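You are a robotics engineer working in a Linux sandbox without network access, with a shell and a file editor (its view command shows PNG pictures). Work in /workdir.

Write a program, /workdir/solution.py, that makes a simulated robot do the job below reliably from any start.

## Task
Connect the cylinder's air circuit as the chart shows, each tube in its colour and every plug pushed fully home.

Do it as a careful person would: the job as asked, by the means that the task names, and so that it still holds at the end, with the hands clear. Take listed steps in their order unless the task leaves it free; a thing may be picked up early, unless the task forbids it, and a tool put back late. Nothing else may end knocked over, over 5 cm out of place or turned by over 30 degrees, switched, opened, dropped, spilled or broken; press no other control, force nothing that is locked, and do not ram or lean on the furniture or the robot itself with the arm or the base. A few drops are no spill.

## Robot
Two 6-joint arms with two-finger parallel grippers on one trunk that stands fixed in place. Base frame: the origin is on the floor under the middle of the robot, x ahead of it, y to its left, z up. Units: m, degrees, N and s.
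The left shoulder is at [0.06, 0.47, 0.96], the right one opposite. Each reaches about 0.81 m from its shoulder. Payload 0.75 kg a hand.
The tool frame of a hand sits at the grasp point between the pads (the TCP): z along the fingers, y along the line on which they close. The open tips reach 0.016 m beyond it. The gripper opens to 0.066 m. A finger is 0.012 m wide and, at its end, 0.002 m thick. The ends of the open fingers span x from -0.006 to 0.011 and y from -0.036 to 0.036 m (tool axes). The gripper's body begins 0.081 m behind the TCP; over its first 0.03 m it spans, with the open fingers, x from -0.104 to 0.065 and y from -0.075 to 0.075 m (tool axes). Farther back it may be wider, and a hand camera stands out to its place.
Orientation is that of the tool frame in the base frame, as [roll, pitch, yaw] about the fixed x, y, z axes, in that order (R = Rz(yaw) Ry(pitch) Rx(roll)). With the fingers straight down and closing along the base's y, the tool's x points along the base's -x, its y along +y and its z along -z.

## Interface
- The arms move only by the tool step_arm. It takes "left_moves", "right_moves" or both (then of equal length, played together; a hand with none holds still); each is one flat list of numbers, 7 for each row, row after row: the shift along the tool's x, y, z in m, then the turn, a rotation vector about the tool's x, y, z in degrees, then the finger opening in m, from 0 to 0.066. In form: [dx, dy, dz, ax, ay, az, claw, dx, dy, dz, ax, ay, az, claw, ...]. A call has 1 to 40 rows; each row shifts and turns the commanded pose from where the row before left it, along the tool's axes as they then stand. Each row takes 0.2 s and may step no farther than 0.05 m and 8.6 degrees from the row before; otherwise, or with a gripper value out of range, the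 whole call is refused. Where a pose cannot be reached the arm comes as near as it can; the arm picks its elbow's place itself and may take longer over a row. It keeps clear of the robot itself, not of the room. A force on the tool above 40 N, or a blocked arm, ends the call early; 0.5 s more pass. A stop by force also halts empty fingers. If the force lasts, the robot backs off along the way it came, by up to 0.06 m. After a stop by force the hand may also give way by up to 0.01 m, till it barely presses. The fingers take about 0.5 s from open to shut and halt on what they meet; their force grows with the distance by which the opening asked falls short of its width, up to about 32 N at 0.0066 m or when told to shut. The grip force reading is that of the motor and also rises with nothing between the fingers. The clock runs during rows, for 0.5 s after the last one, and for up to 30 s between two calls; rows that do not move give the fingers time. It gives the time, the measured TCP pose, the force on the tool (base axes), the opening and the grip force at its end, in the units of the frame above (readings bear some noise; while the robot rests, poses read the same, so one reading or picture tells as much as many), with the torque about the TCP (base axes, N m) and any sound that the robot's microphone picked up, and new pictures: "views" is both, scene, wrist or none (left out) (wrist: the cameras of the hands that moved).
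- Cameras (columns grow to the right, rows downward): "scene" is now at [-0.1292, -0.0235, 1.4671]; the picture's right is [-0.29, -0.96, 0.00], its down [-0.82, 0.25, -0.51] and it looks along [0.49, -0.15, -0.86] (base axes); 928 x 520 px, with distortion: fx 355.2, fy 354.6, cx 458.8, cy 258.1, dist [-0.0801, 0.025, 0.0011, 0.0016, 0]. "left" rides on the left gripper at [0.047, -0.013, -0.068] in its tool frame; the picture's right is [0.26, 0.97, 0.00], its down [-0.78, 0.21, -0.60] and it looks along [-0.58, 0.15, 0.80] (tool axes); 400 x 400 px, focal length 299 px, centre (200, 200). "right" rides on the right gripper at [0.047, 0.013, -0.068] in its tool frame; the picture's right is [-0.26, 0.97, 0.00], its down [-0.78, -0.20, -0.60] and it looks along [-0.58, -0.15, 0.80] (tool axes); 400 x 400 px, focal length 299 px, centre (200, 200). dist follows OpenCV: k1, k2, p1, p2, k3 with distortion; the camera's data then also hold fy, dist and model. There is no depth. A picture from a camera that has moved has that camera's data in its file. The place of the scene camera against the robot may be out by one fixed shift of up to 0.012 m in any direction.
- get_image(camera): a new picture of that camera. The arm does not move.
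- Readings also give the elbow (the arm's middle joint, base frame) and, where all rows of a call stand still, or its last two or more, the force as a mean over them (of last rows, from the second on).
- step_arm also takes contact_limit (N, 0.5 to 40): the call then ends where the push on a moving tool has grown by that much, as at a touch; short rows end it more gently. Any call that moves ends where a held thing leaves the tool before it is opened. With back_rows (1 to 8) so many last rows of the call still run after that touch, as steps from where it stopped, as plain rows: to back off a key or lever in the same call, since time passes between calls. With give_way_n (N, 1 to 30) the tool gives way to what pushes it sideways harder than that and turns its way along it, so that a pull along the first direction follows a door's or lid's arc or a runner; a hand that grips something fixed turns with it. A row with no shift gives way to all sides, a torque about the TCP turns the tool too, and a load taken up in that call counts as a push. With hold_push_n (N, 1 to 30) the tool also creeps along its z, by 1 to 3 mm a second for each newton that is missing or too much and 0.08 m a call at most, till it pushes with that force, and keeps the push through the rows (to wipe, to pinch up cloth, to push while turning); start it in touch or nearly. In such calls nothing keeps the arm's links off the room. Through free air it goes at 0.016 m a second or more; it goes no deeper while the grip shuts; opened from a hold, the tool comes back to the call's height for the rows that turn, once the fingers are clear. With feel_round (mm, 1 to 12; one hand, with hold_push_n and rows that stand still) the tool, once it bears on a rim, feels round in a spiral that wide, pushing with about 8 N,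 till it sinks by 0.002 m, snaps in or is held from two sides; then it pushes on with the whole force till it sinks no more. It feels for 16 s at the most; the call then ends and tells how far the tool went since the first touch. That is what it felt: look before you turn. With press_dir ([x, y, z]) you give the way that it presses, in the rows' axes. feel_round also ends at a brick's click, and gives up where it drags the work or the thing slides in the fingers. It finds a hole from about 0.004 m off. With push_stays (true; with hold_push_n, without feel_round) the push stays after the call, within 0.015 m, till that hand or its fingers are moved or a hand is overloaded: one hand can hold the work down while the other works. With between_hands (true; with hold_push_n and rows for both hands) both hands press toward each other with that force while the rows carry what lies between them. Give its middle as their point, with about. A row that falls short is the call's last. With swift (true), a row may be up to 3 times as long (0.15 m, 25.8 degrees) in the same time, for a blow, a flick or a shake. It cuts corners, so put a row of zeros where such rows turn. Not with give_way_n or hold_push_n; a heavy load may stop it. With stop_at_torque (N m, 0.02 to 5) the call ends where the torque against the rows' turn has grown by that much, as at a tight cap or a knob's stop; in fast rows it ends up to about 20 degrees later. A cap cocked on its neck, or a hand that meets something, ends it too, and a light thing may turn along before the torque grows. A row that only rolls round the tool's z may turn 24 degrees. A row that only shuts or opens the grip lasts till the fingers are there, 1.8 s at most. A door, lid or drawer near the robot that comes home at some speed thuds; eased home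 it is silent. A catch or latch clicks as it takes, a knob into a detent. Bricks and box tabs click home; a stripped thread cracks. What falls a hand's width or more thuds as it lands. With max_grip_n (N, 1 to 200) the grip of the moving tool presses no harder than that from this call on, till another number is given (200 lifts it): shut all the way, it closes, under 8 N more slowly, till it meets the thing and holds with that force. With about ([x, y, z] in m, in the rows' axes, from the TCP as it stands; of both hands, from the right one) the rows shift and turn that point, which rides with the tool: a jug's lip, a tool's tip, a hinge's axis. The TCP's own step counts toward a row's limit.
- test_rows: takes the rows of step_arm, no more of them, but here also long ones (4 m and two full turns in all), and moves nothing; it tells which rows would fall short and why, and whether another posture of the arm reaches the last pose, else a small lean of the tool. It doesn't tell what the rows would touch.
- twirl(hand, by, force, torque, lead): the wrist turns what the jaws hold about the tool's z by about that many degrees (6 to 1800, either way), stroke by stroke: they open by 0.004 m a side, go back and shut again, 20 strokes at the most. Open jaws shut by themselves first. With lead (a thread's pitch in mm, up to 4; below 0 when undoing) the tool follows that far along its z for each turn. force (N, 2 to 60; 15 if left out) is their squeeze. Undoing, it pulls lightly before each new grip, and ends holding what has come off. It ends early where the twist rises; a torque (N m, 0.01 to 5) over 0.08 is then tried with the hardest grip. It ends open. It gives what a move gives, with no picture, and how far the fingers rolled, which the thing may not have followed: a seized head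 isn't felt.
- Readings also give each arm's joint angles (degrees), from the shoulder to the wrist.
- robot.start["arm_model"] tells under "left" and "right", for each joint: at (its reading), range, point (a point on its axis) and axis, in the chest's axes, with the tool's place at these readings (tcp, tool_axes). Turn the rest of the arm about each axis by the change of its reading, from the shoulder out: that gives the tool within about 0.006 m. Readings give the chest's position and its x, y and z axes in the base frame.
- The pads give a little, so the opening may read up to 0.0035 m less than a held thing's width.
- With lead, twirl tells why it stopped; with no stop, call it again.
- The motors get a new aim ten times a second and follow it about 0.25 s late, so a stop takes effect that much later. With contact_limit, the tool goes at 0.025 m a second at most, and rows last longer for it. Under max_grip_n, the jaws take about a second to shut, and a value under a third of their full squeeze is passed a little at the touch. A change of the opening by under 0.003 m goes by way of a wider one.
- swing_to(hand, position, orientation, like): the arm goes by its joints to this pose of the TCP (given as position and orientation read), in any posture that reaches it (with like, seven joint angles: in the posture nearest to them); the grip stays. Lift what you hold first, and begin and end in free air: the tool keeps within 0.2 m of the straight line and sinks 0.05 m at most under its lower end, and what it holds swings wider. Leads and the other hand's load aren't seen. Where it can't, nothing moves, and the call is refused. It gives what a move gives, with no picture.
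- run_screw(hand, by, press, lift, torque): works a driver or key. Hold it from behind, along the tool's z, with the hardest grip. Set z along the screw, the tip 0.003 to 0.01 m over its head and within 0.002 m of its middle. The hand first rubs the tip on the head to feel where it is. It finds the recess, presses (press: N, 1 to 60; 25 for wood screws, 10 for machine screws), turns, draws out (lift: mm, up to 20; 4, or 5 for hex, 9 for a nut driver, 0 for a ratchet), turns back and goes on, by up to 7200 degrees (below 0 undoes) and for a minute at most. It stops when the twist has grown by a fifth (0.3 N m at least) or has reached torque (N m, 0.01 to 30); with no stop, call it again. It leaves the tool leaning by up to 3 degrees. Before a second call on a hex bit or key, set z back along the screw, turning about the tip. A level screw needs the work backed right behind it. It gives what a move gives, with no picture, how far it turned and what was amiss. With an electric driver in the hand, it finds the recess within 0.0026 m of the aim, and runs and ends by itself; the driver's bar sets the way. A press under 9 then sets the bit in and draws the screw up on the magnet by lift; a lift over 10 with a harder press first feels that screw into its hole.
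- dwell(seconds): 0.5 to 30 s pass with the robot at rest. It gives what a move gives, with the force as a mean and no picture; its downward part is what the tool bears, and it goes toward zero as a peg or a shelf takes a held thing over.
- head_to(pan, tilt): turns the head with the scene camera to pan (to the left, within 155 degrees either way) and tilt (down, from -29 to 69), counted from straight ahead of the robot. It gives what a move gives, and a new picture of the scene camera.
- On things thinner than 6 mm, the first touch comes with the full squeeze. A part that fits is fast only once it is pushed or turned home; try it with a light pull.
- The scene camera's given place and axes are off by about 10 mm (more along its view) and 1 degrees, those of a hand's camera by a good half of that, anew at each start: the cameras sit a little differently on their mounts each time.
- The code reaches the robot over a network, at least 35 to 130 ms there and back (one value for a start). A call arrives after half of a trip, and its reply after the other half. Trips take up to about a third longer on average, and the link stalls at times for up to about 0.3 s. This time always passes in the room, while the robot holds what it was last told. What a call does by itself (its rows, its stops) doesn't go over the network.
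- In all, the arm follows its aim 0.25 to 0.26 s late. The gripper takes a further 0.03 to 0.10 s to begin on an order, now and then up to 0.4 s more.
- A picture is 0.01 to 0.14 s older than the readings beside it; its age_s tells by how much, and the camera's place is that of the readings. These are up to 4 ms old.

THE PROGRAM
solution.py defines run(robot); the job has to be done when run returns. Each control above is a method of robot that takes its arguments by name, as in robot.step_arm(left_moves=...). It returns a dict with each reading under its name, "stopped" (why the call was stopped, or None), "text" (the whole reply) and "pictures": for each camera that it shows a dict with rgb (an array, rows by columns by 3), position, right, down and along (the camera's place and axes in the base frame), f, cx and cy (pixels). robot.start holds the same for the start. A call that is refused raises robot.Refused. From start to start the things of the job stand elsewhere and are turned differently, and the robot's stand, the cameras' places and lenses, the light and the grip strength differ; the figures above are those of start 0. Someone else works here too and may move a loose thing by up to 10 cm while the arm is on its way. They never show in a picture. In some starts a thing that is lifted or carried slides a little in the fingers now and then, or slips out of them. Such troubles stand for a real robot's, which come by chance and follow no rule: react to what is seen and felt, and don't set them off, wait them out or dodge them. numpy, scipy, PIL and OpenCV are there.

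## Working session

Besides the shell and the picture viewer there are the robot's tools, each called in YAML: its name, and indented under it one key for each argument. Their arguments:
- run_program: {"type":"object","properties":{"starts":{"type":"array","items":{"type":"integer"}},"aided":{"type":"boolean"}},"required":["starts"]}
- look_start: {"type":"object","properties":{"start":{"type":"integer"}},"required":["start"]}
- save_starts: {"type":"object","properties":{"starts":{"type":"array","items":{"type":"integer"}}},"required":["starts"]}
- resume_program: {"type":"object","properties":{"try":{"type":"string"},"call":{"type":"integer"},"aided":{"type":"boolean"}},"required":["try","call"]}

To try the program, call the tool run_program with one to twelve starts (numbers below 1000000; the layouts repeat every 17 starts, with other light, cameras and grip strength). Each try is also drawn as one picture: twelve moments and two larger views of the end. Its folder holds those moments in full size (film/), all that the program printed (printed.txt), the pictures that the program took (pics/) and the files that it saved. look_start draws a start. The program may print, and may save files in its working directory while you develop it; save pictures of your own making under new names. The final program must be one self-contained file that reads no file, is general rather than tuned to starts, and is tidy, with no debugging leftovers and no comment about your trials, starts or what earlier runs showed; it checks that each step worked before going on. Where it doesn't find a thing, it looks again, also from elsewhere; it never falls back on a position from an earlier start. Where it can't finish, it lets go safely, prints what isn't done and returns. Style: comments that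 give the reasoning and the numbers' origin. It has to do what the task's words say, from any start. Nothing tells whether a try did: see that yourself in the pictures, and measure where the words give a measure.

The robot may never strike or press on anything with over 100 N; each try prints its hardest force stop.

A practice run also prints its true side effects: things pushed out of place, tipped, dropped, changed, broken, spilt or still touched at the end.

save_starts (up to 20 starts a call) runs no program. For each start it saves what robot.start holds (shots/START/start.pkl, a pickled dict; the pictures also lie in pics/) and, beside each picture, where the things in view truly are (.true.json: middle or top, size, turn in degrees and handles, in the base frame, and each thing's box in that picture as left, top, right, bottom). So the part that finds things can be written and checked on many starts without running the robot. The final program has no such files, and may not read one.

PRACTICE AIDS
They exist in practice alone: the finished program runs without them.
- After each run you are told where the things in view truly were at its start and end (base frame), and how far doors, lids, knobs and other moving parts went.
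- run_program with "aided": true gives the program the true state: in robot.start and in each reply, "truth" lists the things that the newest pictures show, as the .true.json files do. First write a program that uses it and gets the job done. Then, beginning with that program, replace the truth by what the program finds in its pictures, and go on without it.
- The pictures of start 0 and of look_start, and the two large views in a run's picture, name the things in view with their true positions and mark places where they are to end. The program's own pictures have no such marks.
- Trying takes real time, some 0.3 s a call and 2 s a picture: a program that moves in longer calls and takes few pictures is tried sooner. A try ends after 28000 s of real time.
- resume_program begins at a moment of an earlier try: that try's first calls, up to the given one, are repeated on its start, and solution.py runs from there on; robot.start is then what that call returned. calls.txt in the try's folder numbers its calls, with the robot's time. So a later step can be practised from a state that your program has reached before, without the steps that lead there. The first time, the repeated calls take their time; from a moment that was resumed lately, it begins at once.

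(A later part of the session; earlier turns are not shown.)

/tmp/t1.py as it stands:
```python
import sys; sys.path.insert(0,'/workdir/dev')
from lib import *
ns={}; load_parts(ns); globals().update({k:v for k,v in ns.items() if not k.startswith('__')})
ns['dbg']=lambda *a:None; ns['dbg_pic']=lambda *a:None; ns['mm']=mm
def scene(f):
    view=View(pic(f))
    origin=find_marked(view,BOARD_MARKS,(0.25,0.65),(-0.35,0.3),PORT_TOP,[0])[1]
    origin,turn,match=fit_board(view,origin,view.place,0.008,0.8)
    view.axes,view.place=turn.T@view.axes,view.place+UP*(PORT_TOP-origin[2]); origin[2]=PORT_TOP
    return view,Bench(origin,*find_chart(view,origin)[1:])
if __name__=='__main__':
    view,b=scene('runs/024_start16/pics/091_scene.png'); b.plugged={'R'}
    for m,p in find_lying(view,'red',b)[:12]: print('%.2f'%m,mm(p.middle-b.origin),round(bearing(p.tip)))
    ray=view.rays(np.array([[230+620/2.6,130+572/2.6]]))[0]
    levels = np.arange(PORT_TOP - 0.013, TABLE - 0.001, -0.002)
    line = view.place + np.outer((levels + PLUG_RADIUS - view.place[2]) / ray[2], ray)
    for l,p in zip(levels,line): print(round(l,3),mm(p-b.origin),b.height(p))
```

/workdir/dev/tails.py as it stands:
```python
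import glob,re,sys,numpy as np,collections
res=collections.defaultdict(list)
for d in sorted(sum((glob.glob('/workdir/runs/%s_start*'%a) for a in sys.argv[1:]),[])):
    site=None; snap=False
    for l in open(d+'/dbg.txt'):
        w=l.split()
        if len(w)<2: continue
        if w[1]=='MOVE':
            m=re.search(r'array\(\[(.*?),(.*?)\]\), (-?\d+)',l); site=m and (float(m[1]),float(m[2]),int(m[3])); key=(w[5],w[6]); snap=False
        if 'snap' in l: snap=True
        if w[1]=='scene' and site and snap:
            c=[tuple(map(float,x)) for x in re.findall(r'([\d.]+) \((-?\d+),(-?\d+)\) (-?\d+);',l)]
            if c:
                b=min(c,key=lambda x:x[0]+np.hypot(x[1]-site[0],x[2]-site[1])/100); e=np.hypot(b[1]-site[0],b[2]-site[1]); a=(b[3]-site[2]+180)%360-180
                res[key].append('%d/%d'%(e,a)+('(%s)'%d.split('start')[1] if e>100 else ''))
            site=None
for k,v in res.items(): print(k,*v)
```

```bash
cd /workdir; cat dev/parts/60_job.py dev/devhooks.py; cat dev/lib.py
```

```text
# ---------------------------------------------------------------------------------------------------- The job

# What may be a plug, and the doubt of it, which counts like a cost. Below SURE there is none to speak of.
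Sighting = namedtuple("Sighting", "doubt plug")
SURE, HOPELESS = 2, 25
Move = namedtuple("Move", "cost kind sighting grasp ways route")
# Each further handling is a further chance of a slip, and weighs more than an awkward grasp.
EFFORT = {"plug in": 0, "hand over": 5, "lay down": 9}
# A tube takes two steps if all goes well.
MOST_STEPS = 20


class Job:
    """Decides on each next step from new pictures, and has the hands carry it out."""

    def __init__(self, robot):
        self.robot = robot
        self.hands = {side: Hand(robot, side) for side in SHOULDER}
        self.bench, self.scene_shift, self.scene_turn = None, np.zeros(3), NO_TURN
        # The moves made so far, the plugs as the hands' cameras saw them, and the places where those saw none.
        self.tried, self.inspected, self.absent = [], [], []
        # For each colour, where its plugs lay before the present tube was taken up.
        self.lay_before = {colour: [] for colour in PORT_COLOUR.values()}

    def park(self):
        for hand in self.hands.values():
            hand.park(self.bench)

    def scene(self):
        """A view of the whole bench. The chart stands loose, so it is found anew each time."""
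        self.park()
        view = View(self.robot.get_image(camera="scene")["pictures"]["scene"], self.scene_shift, self.scene_turn)
        match, *chart = find_chart(view, self.bench.origin)
        dbg('chart %.2f' % match, mm(chart[0] - self.bench.origin), chart[1], *['%s %.2f' % (n + '*' * (n in self.bench.plugged), stands_in(view, self.bench, n)) for n in PORTS]) #D
        # Its thin lines match about 0.4.
        if match > 0.2:
            self.bench.chart, self.bench.chart_yaw = chart
        return view

    def views(self):
        """The scene camera's view and then, for as long as more are asked for, the hands' views from either side."""
        yield self.scene()
        for hand in self.hands.values():
            for aside in (0.05, 0.28):
                yield hand.look_over(self.bench, self.bench.origin + BOARD_MIDDLE + [0.01, aside * hand.outward, 0])
            hand.park(self.bench)

    def survey(self):
        """Finds board and chart, and brings the three cameras into agreement about them. True if that worked."""
        self.park()
        for pan, tilt in ((0, 48), (8, 42), (-8, 54)):
            view = View(self.robot.head_to(pan=pan, tilt=tilt)["pictures"]["scene"])
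            # The board is looked for wherever both arms could work on it.
            origin = find_marked(view, BOARD_MARKS, (0.25, 0.65), (-0.35, 0.3), PORT_TOP, [0])[1]
            origin, turn, match = fit_board(view, origin, view.place, 0.008, 0.8)
            if match > 0.5:
                break
        else:
            return False
        # The board is level and of known height, so what the fit says otherwise is the camera's error.
        given, shift, origin = view.axes, UP * (PORT_TOP - origin[2]), at_height(origin, PORT_TOP)
        view.axes, view.place = turn.T @ given, view.place + shift
        _, chart, yaw = find_chart(view, origin)
        self.bench = Bench(origin, chart, yaw)
        for hand in self.hands.values():
            if not hand.survey(self.bench):
                return False
            hand.park(self.bench)
        # The two arms together know better where the board is than the scene camera does.
        error = np.mean([hand.offset for hand in self.hands.values()], 0) * [1, 1, 0]
        self.bench = Bench(origin + error, chart + error, yaw)
        for hand in self.hands.values():
            hand.offset -= error
        self.scene_shift, self.scene_turn = (shift + error) @ given, given.T @ view.axes
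        dbg('bench', self.bench.origin.round(3), 'scene error', mm(error), [mm(h.offset) for h in self.hands.values()]) #D
        return True

    def sightings(self, view, colour):
        """The six likeliest lying plugs of a colour on this bench."""
        bench, found = self.bench, []
        for match, plug in find_lying(view, colour, bench):
            if match < 0.45 or np.any(np.abs(plug.middle - bench.origin - [0.03, 0.04, 0])[:2] > [0.29, 0.55]):
                continue
            # A bend of tube matches better from close by, and where it arches over the board.
            if view.pixel_size(plug.middle) < 0.0015:
                beyond_doubt = 0.9
            else:
                beyond_doubt = 0.8 if bench.height(plug.middle) > TABLE else 0.64
            doubt = 30 * max(beyond_doubt - match, 0) + 10 * sum(distance(plug.middle, p) < 0.012 for p in self.absent)
            tip = next((seen.tip for seen in reversed(self.inspected) if lie_alike(seen, plug)), plug.tip)
            if doubt < HOPELESS and len(found) < 6:
                found.append(Sighting(doubt, Plug(plug.middle, tip)))
        dbg_pic(view, 'scene_' + colour, [p.middle + p.tip * d for c, p in found for d in (0, 0.02) if c < 2], [p.middle for c, p in found if c >= 2]) #D
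        return found

    def without_loose_tube(self, view, colour, anchor, found):
        """These sightings without the plugs of the other tube of their colour, which is still loose.

        Those lie as they lay. If they have been moved, a line of colour still joins them to each other better
        than to the port. Unless both are thus known, the rest count by how well they are joined to the port.
        """
        sure = np.array([doubt < SURE for doubt, _ in found])
        loose = np.array([any(lie_alike(plug, old) for old in self.lay_before[colour]) for _, plug in found])
        gaps = gaps_between(view, colour, [self.bench.port(anchor) + UP * 0.02] + [sleeve_of(p) for _, p in found])
        if (loose & sure).sum() < 2:
            to_mate = np.where(sure & ~np.eye(len(found), dtype=bool), gaps[1:, 1:], np.inf).min(1)
            loose |= to_mate < gaps[0, 1:]
        weight = 2 if (loose & sure).sum() < 2 else 0
        dbg('  loose', *['%.1f (%d,%d) %s %d;' % (c, *mm(p.middle - self.bench.origin)[:2], 'L' * int(l), g) for (c, p), l, g in zip(found, loose, gaps[0, 1:])]) #D
        return [Sighting(doubt + weight * gap, plug)
                for (doubt, plug), gap, is_loose in zip(found, gaps[0, 1:], loose) if not is_loose]

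    def next_plugs(self, view, colour, anchor):
        """The sightings that can be the next plug: any of its colour, or with an `anchor`, that tube's other end."""
        bench, found = self.bench, self.sightings(view, colour)
        if not anchor:
            return found
        if found and sum(c == colour and name not in bench.plugged for name, c in PORT_COLOUR.items()) > 1:
            found = self.without_loose_tube(view, colour, anchor, found)
        # Pulled straight, a tube reaches 0.06 m farther than it lies by itself.
        return [seen for seen in found if distance(seen.plug.middle, bench.port(anchor)) < TETHER + 0.06]

    def moves(self, sightings, ports):
        """All that can be done next with one of these plugs: plug it in, hand its tube over, or lay it elsewhere."""
        bench, anchor, found = self.bench, self.bench.anchor(ports), []
        lifts = [(seen, way, best_grasp(bench, seen.plug, [way], tight=True))
                 for seen, way in product(sightings, CARRYING_WAYS)]

        def add(kind, seen, grasp, ways, route, site_cost=0):
            cost = EFFORT[kind] + seen.doubt + grasp.cost + route.cost + site_cost
            found.append(Move(cost, kind, seen, grasp, ways, route))

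        for route in routes(bench, ports):
            kinds = {"plug in": route.ways}
            if not anchor:
                kinds["hand over"] = [way for way in LIFTING_WAYS if way.hand != route.hand]
            for seen, (kind, ways) in product(sightings, kinds.items()):
                if grasp := best_grasp(bench, seen.plug, ways):
                    add(kind, seen, grasp, ways, route)
            sites = resting_sites(bench, anchor, route.ways)
            laying = {way: laying_site(bench, sites, way) for way in CARRYING_WAYS}
            for seen, way, grasp in lifts:
                if grasp and laying[way]:
                    add("lay down", seen, grasp, [way], route, laying[way][0])
        return found

    def setback(self, move):
        """What was tried before, and has not brought the plug home, gives way to other moves; most at one place."""
        return sum(1 + 4 * lie_alike(old.sighting.plug, move.sighting.plug) for old in self.tried
                   if (old.kind, old.grasp.hand, old.route.port) == (move.kind, move.grasp.hand, move.route.port))

    def choose(self, colour, ports):
        """The best next move for a tube, or None. Looks from further places until that move's plug is beyond doubt."""
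        anchor, moves, move = self.bench.anchor(ports), [], None
        for count, view in enumerate(self.views()):
            sightings = self.next_plugs(view, colour, anchor)
            dbg('scene', colour, *['%.1f (%d,%d) %d;' % (c, *mm(p.middle - self.bench.origin)[:2], bearing(p.tip)) for c, p in sightings]) #D
            if not anchor:
                self.lay_before[colour] = (self.lay_before[colour] if count else []) + [plug for _, plug in sightings]
            moves += self.moves(sightings, ports) if sightings else []
            move = min(moves, key=lambda move: move.cost + self.setback(move), default=None)
            if move and move.sighting.doubt < SURE:
                break
        self.park()
        return move

    def take(self, move, colour):
        """Has the move's hand look closely at the plug and pick it up. True if it then holds it."""
        bench, picker, plug = self.bench, self.hands[move.grasp.hand], move.sighting.plug
        seen = picker.inspect(bench, colour, plug, move.grasp)
        if not seen:
            self.absent.append(plug.middle)
            return False
        # The scene camera tells best how far the plug lies from the board, the hand's camera how it is turned.
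        inspected = Plug(plug.middle, heading(bearing(seen.tip)))
        self.inspected.append(inspected)
        grasp = best_grasp(bench, inspected, ways_of(picker.hand, move.ways), tight=move.kind == "lay down")
        if not grasp and angle_between(inspected.tip, plug.tip) < 5:
            grasp = move.grasp
        dbg('  grasp', grasp and tuple(grasp[1:])) #D
        if not grasp:
            return False
        if not picker.pick(bench, colour, seen, grasp):
            bench.missed.append((inspected, grasp))
            return False
        return True

    def make(self, move, colour):
        """Carries out a move as far as it goes well. A plug that is only to be laid down stays in the hand."""
        bench, route, hand = self.bench, move.route, self.hands[move.route.hand]
        self.tried.append(move)
        if not self.take(move, colour) or move.kind == "lay down":
            return
        if move.kind == "hand over" and not hand.take_over(bench, colour, self.hands[move.grasp.hand]):
            return
        if not route.site or hand.lay_tail(bench, route.site, bench.port(route.port)):
            hand.insert(bench, colour, route.port)

    def empty_hands(self, ports, ways):
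        """Lays a plug that is still held where it is well grasped in one of these ways."""
        for hand in self.hands.values():
            if hand.held:
                hand.put_down(self.bench, self.bench.anchor(ports), ways)

    def settle_doubt(self, colour, ports, name):
        """Has the nearer hand try the plug that may stand in a port."""
        bench = self.bench
        bench.doubtful.discard(name)
        bench.plugged.discard(name)
        ways = plugging_ways(bench, name)
        dbg('RECHECK', name, ways[:1]) #D
        if ways:
            way = min(ways, key=lambda way: way.cost + 10 * distance(bench.port(name), SHOULDER[way.hand]))
            self.park()
            self.hands[way.hand].push_again(bench, colour, name, way.slant)
            self.empty_hands(ports, ways)

    def advance(self, colour, ports):
        """One step toward connecting a tube. It begins and ends with empty hands."""
        bench = self.bench
        self.empty_hands(ports, CARRYING_WAYS)
        if doubted := [name for name in ports if name in bench.doubtful]:
            self.settle_doubt(colour, ports, doubted[0])
        elif move := self.choose(colour, ports):
            dbg('MOVE', colour, move.kind, move.route.hand, move.route.port, '%.1f' % move.cost, tuple(move.grasp[1:]), mm(move.sighting.plug.middle - bench.origin), move.route.site and (mm(move.route.site.middle - bench.origin)[:2], round(bearing(move.route.site.tip)))) #D
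            self.make(move, colour)
            self.empty_hands(ports, move.route.ways)
        else:
            # A plug that lies nowhere may already stand in its port.
            view = self.scene()
            bench.doubtful |= {name for name in set(ports) - bench.plugged if shows_plugged(view, bench, name)}

    def check_pops(self, ports):
        """After a pop, doubts the plugs that no longer show in their ports, or else those of the handled tube."""
        if any(hand.popped for hand in self.hands.values()):
            bench, view = self.bench, self.scene()
            missing = {name for name in bench.plugged if not shows_plugged(view, bench, name)}
            bench.doubtful |= missing or bench.plugged & set(ports)
            for hand in self.hands.values():
                hand.popped = False

    def unfinished(self):
        return [tube for tube in CIRCUIT if not set(tube[1:]) <= self.bench.plugged - self.bench.doubtful]

    def connect_all(self):
        """Works on the first tube that is not done, until each is done or has used up its steps."""
        steps = dict.fromkeys(CIRCUIT, 0)
        while tubes := [tube for tube in self.unfinished() if steps[tube] < MOST_STEPS]:
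            colour, *ports = tubes[0]
            steps[tubes[0]] += 1
            try:
                self.advance(colour, ports)
                self.check_pops(ports)
            except Exception as error:
                import traceback; dbg('!! EXC', traceback.format_exc()) #D
                # The next step starts from new pictures, so one that breaks off need not end the job.
                print(f"A step with the {colour} tube broke off: {error}")

    def withdraw(self):
        """Leaves the hands open, empty and clear of the bench."""
        for hand in self.hands.values():
            if hand.held:
                hand.let_go()
        self.park()


def run(robot):
    job = Job(robot)
    if not any(job.survey() for _ in range(2)):
        job.withdraw()
        print("Not done: the board was not found, so no tube is connected.")
        return
    job.connect_all()
    job.withdraw()
    for colour, *ports in job.unfinished():
        print(f"Not done: the {colour} tube between {ports[0]} and {ports[1]}.")

# ---- development only ----
import pickle, time, os
LOG=[]
def near(r,name,p):
    c=[t for t in r.get('truth',[]) if t['name']==name]
    return min(c,key=lambda t:np.linalg.norm(np.array(t['centre'])-p)) if c else None
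def plugs(r,col): return [(t['centre'],t.get('yaw'),t.get('tilt')) for t in r.get('truth',[]) if t['name']==col+' tube plug']
def said(r): return [l for l in r['text'].split('\n') if not l.startswith(('left','right','chest','head','t:'))]
def mm(v): return (np.asarray(v)*1000).round(1)
class Spy:
    """logs every call"""
    def __init__(s,robot): s._r=robot; s.start=robot.start; s.Refused=robot.Refused; s.n=0; s.log=[]
    def __getattr__(s,name):
        f=getattr(s._r,name)
        def g(**kw):
            r=f(**kw); s.n+=1
            s.log.append((s.n,name,kw,{k:v for k,v in r.items() if k!='pictures'}))
            if r.get('stopped') and 'it sank' not in r['stopped']: dbg('!!',name,'t',r.get('t'),'stopped:',r['stopped'],[ (r[h+'_position'],r[h+'_force'],r[h+'_joint angles']) for h in ('left','right') if h+'_moves' in kw])
            for l in r['text'].split('\n'):
                if l.startswith('heard') or 'out of reach' in l: dbg('  ',l)
            return r
        return g
    def dump(s): pickle.dump(s.log,open('log.pkl','wb'))
M14S=[(.481,-.074),(.478,-.057),(.442,-.009),(.425,.069),(.469,.039),(.39,-.018),(.388,-.09),(.378,-.085),(.37,-.005),(.37,-.084),(.46,-.005),(.424,.052),(.378,-.067),(.487,-.106),(.436,-.082),(.363,-.129),(.382,.077)]
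def start_no(): return int(os.getcwd().split('start')[-1].split('_')[0])
PICS=[]
def snap(robot,cam,tag,A=None):
    r=robot.get_image(camera=cam); p=r['pictures'][cam]
    PICS.append(dict(tag=tag,cam=cam,pic=p,truth=r.get('truth'),place=None if A is None else A.place,axes=None if A is None else A.axes,gap=None if A is None else A.gap)); return r
def dump_pics():
    for p in PICS:
        if 'rgb' in p['pic']: p['pic']=dict(p['pic']); p['pic']['png']=cv2.imencode('.png',p['pic'].pop('rgb'))[1]
    pickle.dump(PICS,open('pics.pkl','wb'))
ROBOT=None; _LOGF=None
def dbg(*a):
    global _LOGF
    if _LOGF is None: _LOGF=open('dbg.txt','w')
    print('%3d'%ROBOT.n,*a,file=_LOGF,flush=True)
def deg(R): return np.degrees(cv2.Rodrigues(R)[0].ravel()).round(1)
def seat_text(p):
    m,t=p; below=np.array([-abs(t[2])*np.sign(t[0])*np.sign(t[2]),0,abs(t[0])])
    return 'ahead %.1f deep %.1f y %.1f slant %.0f side %.0f'%(1000*(m@t-(FINGERTIP@t).max()),1000*((FINGERTIP@below).max()-m@below),m[1]*1000,np.degrees(np.arctan2(t[0],t[2])),np.degrees(t[1]))
def dbg_pic(view,tag,a=(),b=()):
    im=np.ascontiguousarray(np.clip(view.rgb,0,255).astype(np.uint8)[...,::-1])
    for pts,col in((a,(0,255,0)),(b,(255,0,255))):
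        for u in view.project(np.array(pts).reshape(-1,3)):
            if np.all(np.abs(u)<5000): cv2.circle(im,tuple(np.round(u*8).astype(int)),10,col,-1,cv2.LINE_AA,3)
    cv2.imwrite('d%03d_%s.jpg'%(ROBOT.n,tag),im,[1,92])
def dbg_scene(tag):
    if DBG_SCENES: dbg_pic(View(ROBOT.get_image(camera='scene')['pictures']['scene']),tag)
def dbg_seated(h,bench,colour,name):
    if DBG_SCENES:
        v=h.look(h.tilt); h.see_held(v,colour,h.tilt); dbg('  seated tip',mm(h.tip_place()-bench.port(name)-h.offset)); dbg_pic(v,'seated'+name,[h.tip_place()],[bench.port(name)+h.offset])
def dbg_touch(h,bench,colour,name):
    if DBG_SCENES:
        v=h.look(h.tilt); h.see_held(v,colour,h.tilt); p,m=fit_port(v,bench.port(name)+h.offset,0.002,0.003); t=h.tip_place()
        ray=p-v.place; q=v.place+ray*(t[2]-v.place[2])/ray[2]
        dbg('  at touch: port %.2f'%m,mm(p-bench.port(name)-h.offset),'tip-port',mm(t-p),'tip-port on plane',mm(t-q)); dbg_pic(v,'touch'+name,[p+heading(a)*0.0075 for a in range(0,360,30)],[t])
DBG_SCENES=False
_run=run
def run(robot):
    global ROBOT
    ROBOT=Spy(robot)
    try: MAIN(ROBOT)
    finally: ROBOT.dump()
MAIN=_run
import glob,os,json,pickle,sys
import numpy as np, cv2
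def load_parts(ns):
    for f in sorted(glob.glob('/workdir/dev/parts/*.py')): exec(compile(open(f).read(),f,'exec'),ns)
def pic(f):
    d=json.load(open(f[:-4]+'.json')); d['rgb']=cv2.imread(f)[...,::-1].copy()
    for k in ('position','right','down','along','dist'):
        if k in d: d[k]=np.array(d[k])
    return d
M14S=[(.481,-.074),(.478,-.057),(.442,-.009),(.425,.069),(.469,.039),(.39,-.018),(.388,-.09),(.378,-.085),(.37,-.005),(.37,-.084),(.46,-.005),(.424,.052),(.378,-.067),(.487,-.106),(.436,-.082),(.363,-.129),(.382,.077)]
def pics(run):
    P=pickle.load(open('/workdir/runs/%s/pics.pkl'%run,'rb'))
    for p in P: p['pic']['rgb']=cv2.imdecode(p['pic'].pop('png'),1); p['run']=run
    return P
def bgr(p): return np.ascontiguousarray(p['rgb'][...,::-1])
def label(im,t):
    im=im.copy(); cv2.putText(im,t,(4,14),0,0.5,(0,0,0),3); cv2.putText(im,t,(4,14),0,0.5,(0,255,255),1); return im
from mont import mont
def calls(run,a,b,h):
    for n,name,kw,r in pickle.load(open('/workdir/runs/%s/log.pkl'%run,'rb')):
        if a<=n<=b: print(n,name,len(kw.get(h+'_moves',[]))//7,r.get('t'),r.get(h+'_position'),r.get(h+'_force'),r.get(h+'_finger_gap'),r.get(h+'_grip_force'),r.get(h+'_joint angles'),r.get('stopped'))

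def dots(im,view,pts,col,s=1,r=1):
    for u in view.project(np.asarray(pts).reshape(-1,3)):
        if np.all(np.abs(u)<5000): cv2.circle(im,tuple(np.round(((u+0.5)*s-0.5)*8).astype(int)),int(r*8),col,-1,cv2.LINE_AA,3)
def mm(v): return (np.asarray(v)*1000).round(1)

def hand_shots(run,side):
    """(call, picture file, last reading) for each get_image of that hand"""
    L=pickle.load(open('/workdir/runs/%s/log.pkl'%run,'rb'))
    fs=sorted(glob.glob('/workdir/runs/%s/pics/*_%s.png'%(run,side)),key=lambda f:int(os.path.basename(f).split('_')[0]))[1:]
    out=[]; last=None
    for n,name,kw,r in L:
        if side+'_position' in r: last=r
        if name=='get_image' and kw['camera']==side: out.append((n,fs[len(out)],last))
    return out
```

```bash
cd /workdir; python3 /tmp/t1.py | head -14; ls runs/024_start16/pics | head -20; grep -n "MOVE\|loose\|^... scene" runs/024_start16/dbg.txt | head -60
```

```text
0.86 [-115.   -91.8  -28.7] 170
0.82 [111.7 342.8 -44.7] -100
0.78 [162.9 331.2 -44.7] -100
0.55 [  24.1 -113.   -28.7] 140
0.54 [ -53.5 -105.9  -28.7] -20
0.53 [  324.4 -1374.6   -44.7] -40
0.50 [  293.9 -1398.    -44.7] 140
0.49 [  77.4 -136.3  -28.7] -140
0.49 [214.2 -49.9 -44.7] -170
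0.48 [  324.6 -1399.3   -44.7] -40
0.47 [151.7 519.5 -44.7] 60
0.47 [ 107.2 -119.4  -28.7] 20
0.778 [-122.3  -93.7   -6.7] 0.74
0.776 [-121.2  -93.8   -8.7] 0.74
000_left.json
000_left.png
000_right.json
000_right.png
000_scene.json
000_scene.png
006_scene.json
006_scene.png
008_left.json
008_left.png
010_left.json
010_left.png
014_left.json
014_left.png
016_left.json
016_left.png
018_left.json
018_left.png
024_right.json
024_right.png
15: 34 scene red 0.0 (62,332) -90; 0.0 (11,332) -90; 0.0 (111,342) -100; 0.0 (162,330) -100; 4.3 (2,505) -149; 4.8 (151,519) 59;
16: 34 MOVE red plug in left R 3.5 ('left', 55, False, 0, 0, 0, 0.026, 0.003) [ 62.3 332.9 -44.7] (array([ -97.5, -250.3]), -140)
43: 75 scene red 7.6 (23,-113) 140; 7.9 (-53,-106) -19; 4.4 (76,-136) -140; 4.7 (216,-50) -170;
44: 75 MOVE red lay down right M2 13.6 ('right', 90, False, 0, 0, 0, 0.026, 0.003) [  76.8 -136.5  -28.7] None
48: 81 scene red 7.6 (23,-113) 140; 7.8 (-54,-105) -19; 14.4 (76,-136) -140; 4.6 (213,-50) -170;
49: 81 MOVE red lay down right M2 18.8 ('right', 90, False, 0, 0, -0.019, 0.014, 0.002) [  23.6 -113.2  -28.7] None
52: 87 scene red 17.6 (23,-113) 140; 7.9 (-54,-105) -19; 14.2 (76,-136) -140; 4.7 (213,-50) -170;
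53: 87 MOVE red lay down right M2 23.4 ('right', 90, False, 0, 0, 0, 0.026, 0.003) [  76.8 -136.5  -28.7] None
57: 93 scene red 17.8 (23,-113) 140; 7.9 (-53,-106) -19; 24.3 (76,-136) -140; 4.8 (216,-50) -170;
58: 93 MOVE red lay down right M2 29.6 ('right', 75, True, 0, 24, -0.019, 0.014, -0.003) [ -53.9 -106.   -28.7] None
64: 99 scene red 17.5 (23,-113) 140; 7.7 (-53,-106) -19; 4.9 (213,-50) -170;
65: 99 MOVE red lay down right M2 28.7 ('right', 90, False, 0, 0, -0.019, 0.014, 0.002) [  23.6 -113.2  -28.7] None
69:105 scene red 7.9 (-54,-105) -19; 24.5 (77,-136) -140; 4.8 (213,-50) -170;
70:105 MOVE red lay down right M2 29.6 ('right', 75, True, 0, 24, -0.019, 0.014, -0.003) [ -54.  -105.8  -28.7] None
77:111 scene red 7.8 (-53,-106) -19; 4.7 (213,-50) -170; 10.6 (118,-85) 50;
78:111 MOVE red plug in right M2 17.6 ('right', 55, False, -28, -8, 0, 0.026, 0.003) [118.2 -85.2 -12.7] None
82:117 scene red 7.5 (-53,-106) -19; 24.2 (76,-136) -140; 4.6 (213,-50) -170; 9.7 (106,-120) 20;
83:117 MOVE red plug in right M2 9.7 ('right', 55, False, 0, 0, 0, 0.026, 0.003) [ 106.  -120.   -28.7] None
86:123 scene red 7.9 (-53,-106) -19; 24.4 (76,-136) -140; 4.7 (213,-50) -170;
87:123 MOVE red lay down right M2 29.6 ('right', 75, True, 0, 24, -0.019, 0.014, -0.003) [ -53.9 -106.   -28.7] None
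92:129 scene red 18.0 (-54,-105) -19; 24.5 (77,-136) -140; 4.7 (213,-50) -170;
93:129 MOVE red lay down right M2 33.7 ('right', 90, False, 0, 0, 0, 0.026, 0.003) [  77.3 -136.1  -28.7] None
97:135 scene red 17.6 (-53,-106) -19; 24.2 (76,-136) -150; 4.6 (213,-50) -170;
98:135 MOVE red lay down right M2 34.4 ('right', 105, False, 0, 0, 0, 0.026, 0.003) [  76.8 -136.5  -28.7] None
102:141 scene red 17.6 (-54,-105) -19; 4.5 (213,-50) -170; 20.1 (106,-119) 20;
103:141 MOVE red plug in right M2 20.1 ('right', 55, False, 0, 0, 0, 0.026, 0.003) [ 106.6 -119.6  -28.7] None
106:147 scene red 17.8 (-53,-106) -19; 4.7 (216,-50) -170; 20.3 (118,-85) 50;
107:147 MOVE red plug in right M2 27.3 ('right', 55, False, -28, -8, 0, 0.026, 0.003) [118.2 -85.2 -12.7] None
111:153 scene red 17.7 (-53,-106) -19; 4.8 (213,-50) -170;
112:153 MOVE red lay down right M2 39.4 ('right', 75, True, 0, 24, -0.019, 0.014, -0.003) [ -53.9 -106.   -28.7] None
116:159 scene red 4.6 (213,-50) -170;
118:161 scene red 44.0 (250,-114) -59; 44.0 (302,-142) -19; 44.8 (206,-81) 20;
120:163 scene red
121:168 scene red 0.0 (-108,-91) 170; 5.0 (254,12) 50; 5.0 (42,-120) -19; 5.0 (14,-104) 140; 0.0 (58,-140) -40;
122:168 MOVE red plug in left M2 3.4 ('left', 64, False, 0, 8, 0, 0.026, 0.003) [  58.  -140.8  -28.7] None
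126:177 scene red 4.8 (213,-50) -170;
128:179 scene red 32.0 (249,-117) -59; 32.0 (299,-148) -30;
129:181 scene red
130:186 scene red 5.0 (253,13) 50; 5.0 (14,-103) 140; 0.0 (-106,-92) 170; 10.0 (62,-141) -40; 5.0 (44,-121) -19; 5.0 (-53,-91) 10;
131:186 MOVE red lay down right M2 9.9 ('right', 90, False, 10, 0, 0, 0.026, 0.003) [-106.5  -92.   -28.7] None
139:212 scene red 0.0 (38,-315) -80; 0.1 (126,-180) 10; 6.3 (120,-121) -109; 2.1 (244,-44) 10;
140:212 MOVE red plug in right M2 0.0 ('right', 55, False, 0, 0, 0, 0.026, 0.003) [  38.1 -315.8  -44.7] None
159:244 scene red 0.0 (111,342) -100; 0.0 (162,330) -100; 6.6 (78,-92) 180; 2.2 (244,-44) 10; 9.8 (105,-89) 140; 5.0 (151,519) 59;
160:244 MOVE red plug in left C 1.0 ('left', 55, False, 0, 0, 0, 0.026, 0.003) [111.5 342.5 -44.7] (array([ 86.2, 374.3]), 100)
180:278 scene red 0.0 (124,388) 100; 6.5 (78,-92) 180; 2.1 (244,-44) 10; 3.7 (136,246) -90; 4.2 (140,321) 80; 4.2 (217,81) -149;
181:278 MOVE red plug in left M4 0.0 ('left', 55, False, 0, 0, 0, 0.026, 0.003) [124.8 388.9 -44.7] None
201:309 scene yellow 0.0 (-28,-193) 100; 0.0 (20,-178) 100; 4.7 (16,-359) 170;
202:309 MOVE yellow plug in right M14 0.2 ('right', 55, False, 0, 0, 0, 0.026, 0.003) [ -28.8 -193.9  -44.7] (array([ -53.8, -305.3]), -100)
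221:342 scene yellow 0.0 (-8,-319) -90; 9.3 (-19,-111) 59; 9.3 (81,4) -10; 4.6 (1,-215) 80; 5.4 (-28,-150) 119;
222:342 MOVE yellow plug in right P2 0.0 ('right', 55, False, 0, 0, 0, 0.026, 0.003) [  -8.7 -319.2  -44.7] None
257:389 scene blue 0.0 (-80,286) -100; 0.0 (-28,278) -100; 0.0 (120,-186) 90; 0.0 (176,-192) 80; 3.0 (-47,464) 59; 3.8 (-69,430) 90;
258:389 MOVE blue plug in left P1 0.0 ('left', 55, False, 0, 0, 0, 0.026, 0.003) [-80.1 286.4 -44.7] (array([ -3.8, 449.3]), 100)
279:423 scene blue 0.0 (23,458) 100; 8.6 (135,179) 29; 9.0 (137,212) -19; 4.4 (41,255) -90;
280:423 MOVE blue plug in left A 0.0 ('left', 55, False, 0, 0, 0, 0.026, 0.003) [ 23.8 458.4 -44.7] None
297:456 scene blue 0.0 (120,-186) 90; 0.0 (176,-192) 80; 8.0 (109,162) -130; 8.7 (32,188) 10; 8.8 (132,185) 40; 4.9 (109,-376) 180;
298:456 MOVE blue plug in right M1 0.0 ('right', 55, False, 0, 0, 0, 0.026, 0.003) [ 120.1 -186.1  -44.7] (array([  80. , -355.3]), -70)
317:487 scene blue 0.0 (67,-372) -80; 7.2 (37,-73) -19; 7.4 (38,-96) 59; 7.7 (47,-123) 29; 8.1 (109,162) -130; 8.4 (32,188) 10;
318:487 MOVE blue plug in right B 0.0 ('right', 55, False, 0, 0, 0, 0.026, 0.003) [  67.7 -372.1  -44.7] None
```

run_program:
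  starts: [16,113,120,121]

```text
start 16: the program ran to its end; ended at 677 s after 360 calls; force stops 0; side effects: none; picture: runs/025_start16/film.png
truly, at the start (base frame, m): blue air tube middle [0.339, 0.461, 0.743]; blue tube plug middle [0.299, 0.357, 0.746], turned -8.0 degrees; blue tube plug middle [0.35, 0.35, 0.746], turned -8.0 degrees; blue air tube middle [0.521, -0.221, 0.743]; blue tube plug middle [0.505, -0.109, 0.746], turned -5.0 degrees; blue tube plug middle [0.557, -0.114, 0.746], turned -5.0 degrees; yellow air tube middle [0.41, -0.214, 0.743]; yellow tube plug middle [0.353, -0.117, 0.746], turned 17.0 degrees; yellow tube plug middle [0.403, -0.102, 0.746], turned 17.0 degrees; red air tube middle [0.534, 0.514, 0.743]; red tube plug middle [0.487, 0.412, 0.746], turned -12.0 degrees; red tube plug middle [0.538, 0.402, 0.746], turned -12.0 degrees; red air tube middle [0.412, 0.514, 0.743]; red tube plug middle [0.39, 0.404, 0.746], turned 2.0 degrees; red tube plug middle [0.442, 0.406, 0.746], turned 2.0 degrees; circuit chart middle [0.71, 0.207, 0.873], turned -83.0 degrees
truly, at the end (base frame, m): blue air tube middle [0.412, 0.269, 0.796]; blue tube plug middle [0.431, 0.22, 0.799], turned 177.0 degrees; blue tube plug middle [0.346, 0.24, 0.799], turned -122.0 degrees; blue air tube middle [0.391, 0.082, 0.839]; blue tube plug middle [0.355, 0.012, 0.799], turned 80.0 degrees; blue tube plug middle [0.346, 0.19, 0.799], turned 43.0 degrees; yellow air tube middle [0.432, 0.079, 0.83]; yellow tube plug middle [0.381, 0.076, 0.799], turned 63.0 degrees; yellow tube plug middle [0.431, 0.178, 0.799], turned 39.0 degrees; red air tube middle [0.482, 0.089, 0.806]; red tube plug middle [0.521, 0.145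, 0.799], turned -171.0 degrees; red tube plug middle [0.407, 0.034, 0.799], turned 173.0 degrees; red air tube middle [0.508, 0.009, 0.805]; red tube plug middle [0.407, -0.012, 0.799], turned 74.0 degrees; red tube plug middle [0.521, 0.025, 0.799], turned 167.0 degrees

start 113: the program ran to its end; ended at 768 s after 421 calls; force stops 0; side effects: none; picture: runs/025_start113/film.png
truly, at the start (base frame, m): blue air tube middle [0.279, 0.415, 0.743]; blue tube plug middle [0.317, 0.31, 0.746], turned 33.0 degrees; blue tube plug middle [0.361, 0.339, 0.746], turned 33.0 degrees; blue air tube middle [0.666, -0.287, 0.743]; blue tube plug middle [0.615, -0.187, 0.746], turned 14.0 degrees; blue tube plug middle [0.665, -0.175, 0.746], turned 14.0 degrees; yellow air tube middle [0.345, -0.307, 0.743]; yellow tube plug middle [0.345, -0.195, 0.746], turned -13.0 degrees; yellow tube plug middle [0.396, -0.207, 0.746], turned -13.0 degrees; red air tube middle [0.61, 0.424, 0.743]; red tube plug middle [0.567, 0.321, 0.746], turned -9.0 degrees; red tube plug middle [0.619, 0.312, 0.746], turned -9.0 degrees; red air tube middle [0.495, 0.434, 0.743]; red tube plug middle [0.458, 0.328, 0.746], turned -6.0 degrees; red tube plug middle [0.51, 0.323, 0.746], turned -6.0 degrees
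truly, at the end (base frame, m): blue air tube middle [0.475, 0.222, 0.805]; blue tube plug middle [0.396, 0.19, 0.799], turned 103.0 degrees; blue tube plug middle [0.481, 0.17, 0.799], turned 170.0 degrees; blue air tube middle [0.437, 0.028, 0.816]; blue tube plug middle [0.405, -0.038, 0.799], turned 62.0 degrees; blue tube plug middle [0.396, 0.14, 0.799], turned 25.0 degrees; yellow air tube middle [0.421, 0.064, 0.806]; yellow tube plug middle [0.431, 0.026, 0.799], turned 86.0 degrees; yellow tube plug middle [0.481, 0.128, 0.799], turned 40.0 degrees; red air tube middle [0.502, 0.076, 0.824]; red tube plug middle [0.571, 0.095, 0.799], turned 178.0 degrees; red tube plug middle [0.457, -0.016, 0.799], turned 142.0 degrees; red air tube middle [0.506, -0.061, 0.797]; red tube plug middle [0.457, -0.062, 0.799], turned -60.0 degrees; red tube plug middle [0.571, -0.025, 0.799], turned 35.0 degrees

start 120: the program ran to its end; ended at 933 s after 506 calls; force stops 0; side effects: none; picture: runs/025_start120/film.png
truly, at the start (base frame, m): blue air tube middle [0.417, 0.315, 0.743]; blue tube plug middle [0.346, 0.229, 0.746], turned -26.0 degrees; blue tube plug middle [0.392, 0.206, 0.746], turned -26.0 degrees; blue air tube middle [0.665, -0.395, 0.743]; blue tube plug middle [0.656, -0.283, 0.746], turned -9.0 degrees; blue tube plug middle [0.707, -0.291, 0.746], turned -9.0 degrees; yellow air tube middle [0.574, -0.368, 0.743]; yellow tube plug middle [0.494, -0.289, 0.746], turned 32.0 degrees; yellow tube plug middle [0.538, -0.262, 0.746], turned 32.0 degrees; red air tube middle [0.662, 0.316, 0.743]; red tube plug middle [0.605, 0.22, 0.746], turned -17.0 degrees; red tube plug middle [0.655, 0.204, 0.746], turned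 -17.0 degrees; red air tube middle [0.511, 0.36, 0.743]; red tube plug middle [0.497, 0.249, 0.746], turned 6.0 degrees; red tube plug middle [0.549, 0.255, 0.746], turned 6.0 degrees
truly, at the end (base frame, m): blue air tube middle [0.521, 0.116, 0.797]; blue tube plug middle [0.446, 0.09, 0.799], turned 88.0 degrees; blue tube plug middle [0.531, 0.07, 0.8], turned 148.0 degrees; blue air tube middle [0.489, -0.075, 0.833]; blue tube plug middle [0.455, -0.138, 0.799], turned 74.0 degrees; blue tube plug middle [0.446, 0.04, 0.799], turned 14.0 degrees; yellow air tube middle [0.505, -0.054, 0.822]; yellow tube plug middle [0.481, -0.074, 0.799], turned 73.0 degrees; yellow tube plug middle [0.531, 0.028, 0.799], turned 84.0 degrees; red air tube middle [0.583, -0.054, 0.806]; red tube plug middle [0.621, -0.005, 0.799], turned -177.0 degrees; red tube plug middle [0.507, -0.116, 0.799], turned -175.0 degrees; red air tube middle [0.558, -0.151, 0.798]; red tube plug middle [0.507, -0.162, 0.799], turned -70.0 degrees; red tube plug middle [0.621, -0.125, 0.799], turned 59.0 degrees

start 121: the program ran to its end; ended at 754 s after 401 calls; force stops 0; side effects: none; picture: runs/025_start121/film.png
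truly, at the start (base frame, m): blue air tube middle [0.313, 0.398, 0.743]; blue tube plug middle [0.313, 0.287, 0.746], turned 14.0 degrees; blue tube plug middle [0.364, 0.299, 0.746], turned 14.0 degrees; blue air tube middle [0.692, -0.287, 0.743]; blue tube plug middle [0.621, -0.2, 0.746], turned 26.0 degrees; blue tube plug middle [0.667, -0.177, 0.746], turned 26.0 degrees; yellow air tube middle [0.439, -0.347, 0.743]; yellow tube plug middle [0.455, -0.236, 0.746], turned -22.0 degrees; yellow tube plug middle [0.504, -0.256, 0.746], turned -22.0 degrees; red air tube middle [0.584, 0.408, 0.743]; red tube plug middle [0.557, 0.299, 0.746], turned -1.0 degrees; red tube plug middle [0.609, 0.299, 0.746], turned -1.0 degrees; red air tube middle [0.496, 0.364, 0.743]; red tube plug middle [0.459, 0.258, 0.746], turned -6.0 degrees; red tube plug middle [0.51, 0.252, 0.746], turned -6.0 degrees
truly, at the end (base frame, m): blue air tube middle [0.461, 0.168, 0.795]; blue tube plug middle [0.481, 0.12, 0.799], turned 160.0 degrees; blue tube plug middle [0.396, 0.14, 0.799], turned -136.0 degrees; blue air tube middle [0.434, -0.029, 0.833]; blue tube plug middle [0.405, -0.088, 0.799], turned 63.0 degrees; blue tube plug middle [0.396, 0.09, 0.799], turned 21.0 degrees; yellow air tube middle [0.469, -0.007, 0.826]; yellow tube plug middle [0.431, -0.024, 0.799], turned 76.0 degrees; yellow tube plug middle [0.481, 0.078, 0.799], turned 19.0 degrees; red air tube middle [0.532, -0.006, 0.803]; red tube plug middle [0.571, 0.045, 0.799], turned 140.0 degrees; red tube plug middle [0.457, -0.066, 0.799], turned 149.0 degrees; red air tube middle [0.523, -0.1, 0.797]; red tube plug middle [0.457, -0.112, 0.799], turned -78.0 degrees; red tube plug middle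 [0.571, -0.075, 0.799], turned 37.0 degrees
```

```bash
cd /workdir; grep -c MOVE runs/025*/dbg.txt; grep -n '!!\|missed\|put down\|RECHECK' runs/025*/dbg.txt | cut -c1-250; cat runs/025*/printed.txt | head; python3 dev/ins.py 025 | tail -50; python3 dev/tails.py 025
```

```text
runs/025_start113/dbg.txt:10
runs/025_start120/dbg.txt:10
runs/025_start121/dbg.txt:10
runs/025_start16/dbg.txt:10
48 attempts 40 snapped; direct 0 0
left 17 felt-touch mean [ 2.9  0.1 -9.7] sd [1.7 0.9 2. ]
  touch [ 1.3  0.  -1.8] [0.9 0.8 1. ]
right 23 felt-touch mean [ 0.  -0.7 -8.8] sd [1.9 1.  1.6]
  touch [ 1.   0.2 -0.9] [1.  0.7 1.4]
forces (array([ 0., 12., 15., 18.]), array([ 2, 35,  2,  1]))
start113 82 r R [0.61, 0.52, 0.5] sl59 a4 d5 q5 -5 [ 1.9  0.8 -0.7] [  9.1  -1.5 -11.8] 12s 
start113 268 r P2 [0.45, 0.32, 0.18] sl58 a3 d5 q5 15 [2.  0.  1.6] [  7.    2.9 -11.4] 7s 
start120 124 r M2 [0.64, 0.0, 0.54] sl59 a3 d4 q5 -40 [ 1.  -1.3  1.5] [  6.9  -4.  -10.4] 9s 
start120 280 r P2 [0.67, 0.65, 0.7] sl52 a4 d4 q5 2 [1.9 1.6 1.9] [ -1.   11.2 -16.8] 10s 
start120 296 r P2 [0.6, 0.62, 0.66] sl55 a4 d4 q5 13 [ 2.  -1.4 -0.7] [ 11.1   2.3 -14.6] 17s 
start120 381 l A [0.44, 0.4, 0.56] sl60 a4 d-4 q5 -21 [ 1.1 -1.1 -3.1] [ 8.1  6.6 -3.2] 9s 
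start120 398 l A [0.42, 0.38, 0.54] sl57 a4 d-4 q5 -21 [ 0.4 -1.1 -0.9] [ -3.1  -8.9 -15.2] 10s 
start120 409 l A [0.45, 0.37, 0.51] sl58 a4 d-4 q5 -27 [ 2.3  1.8 -2.7] [ 6.4  1.4 -9.8] 17s 
('right', 'R') 100/-80(113) 70/-80 57/-80
('left', 'C') 36/10 47/10 47/0 25/0
('right', 'M14') 46/10 21/-9 274/81(121) 42/0
('left', 'P1') 49/9 38/10 20/0 26/0
('right', 'M1') 8/-10 6/-10 36/-19 10/-10
('left', 'R') 88/-9
```

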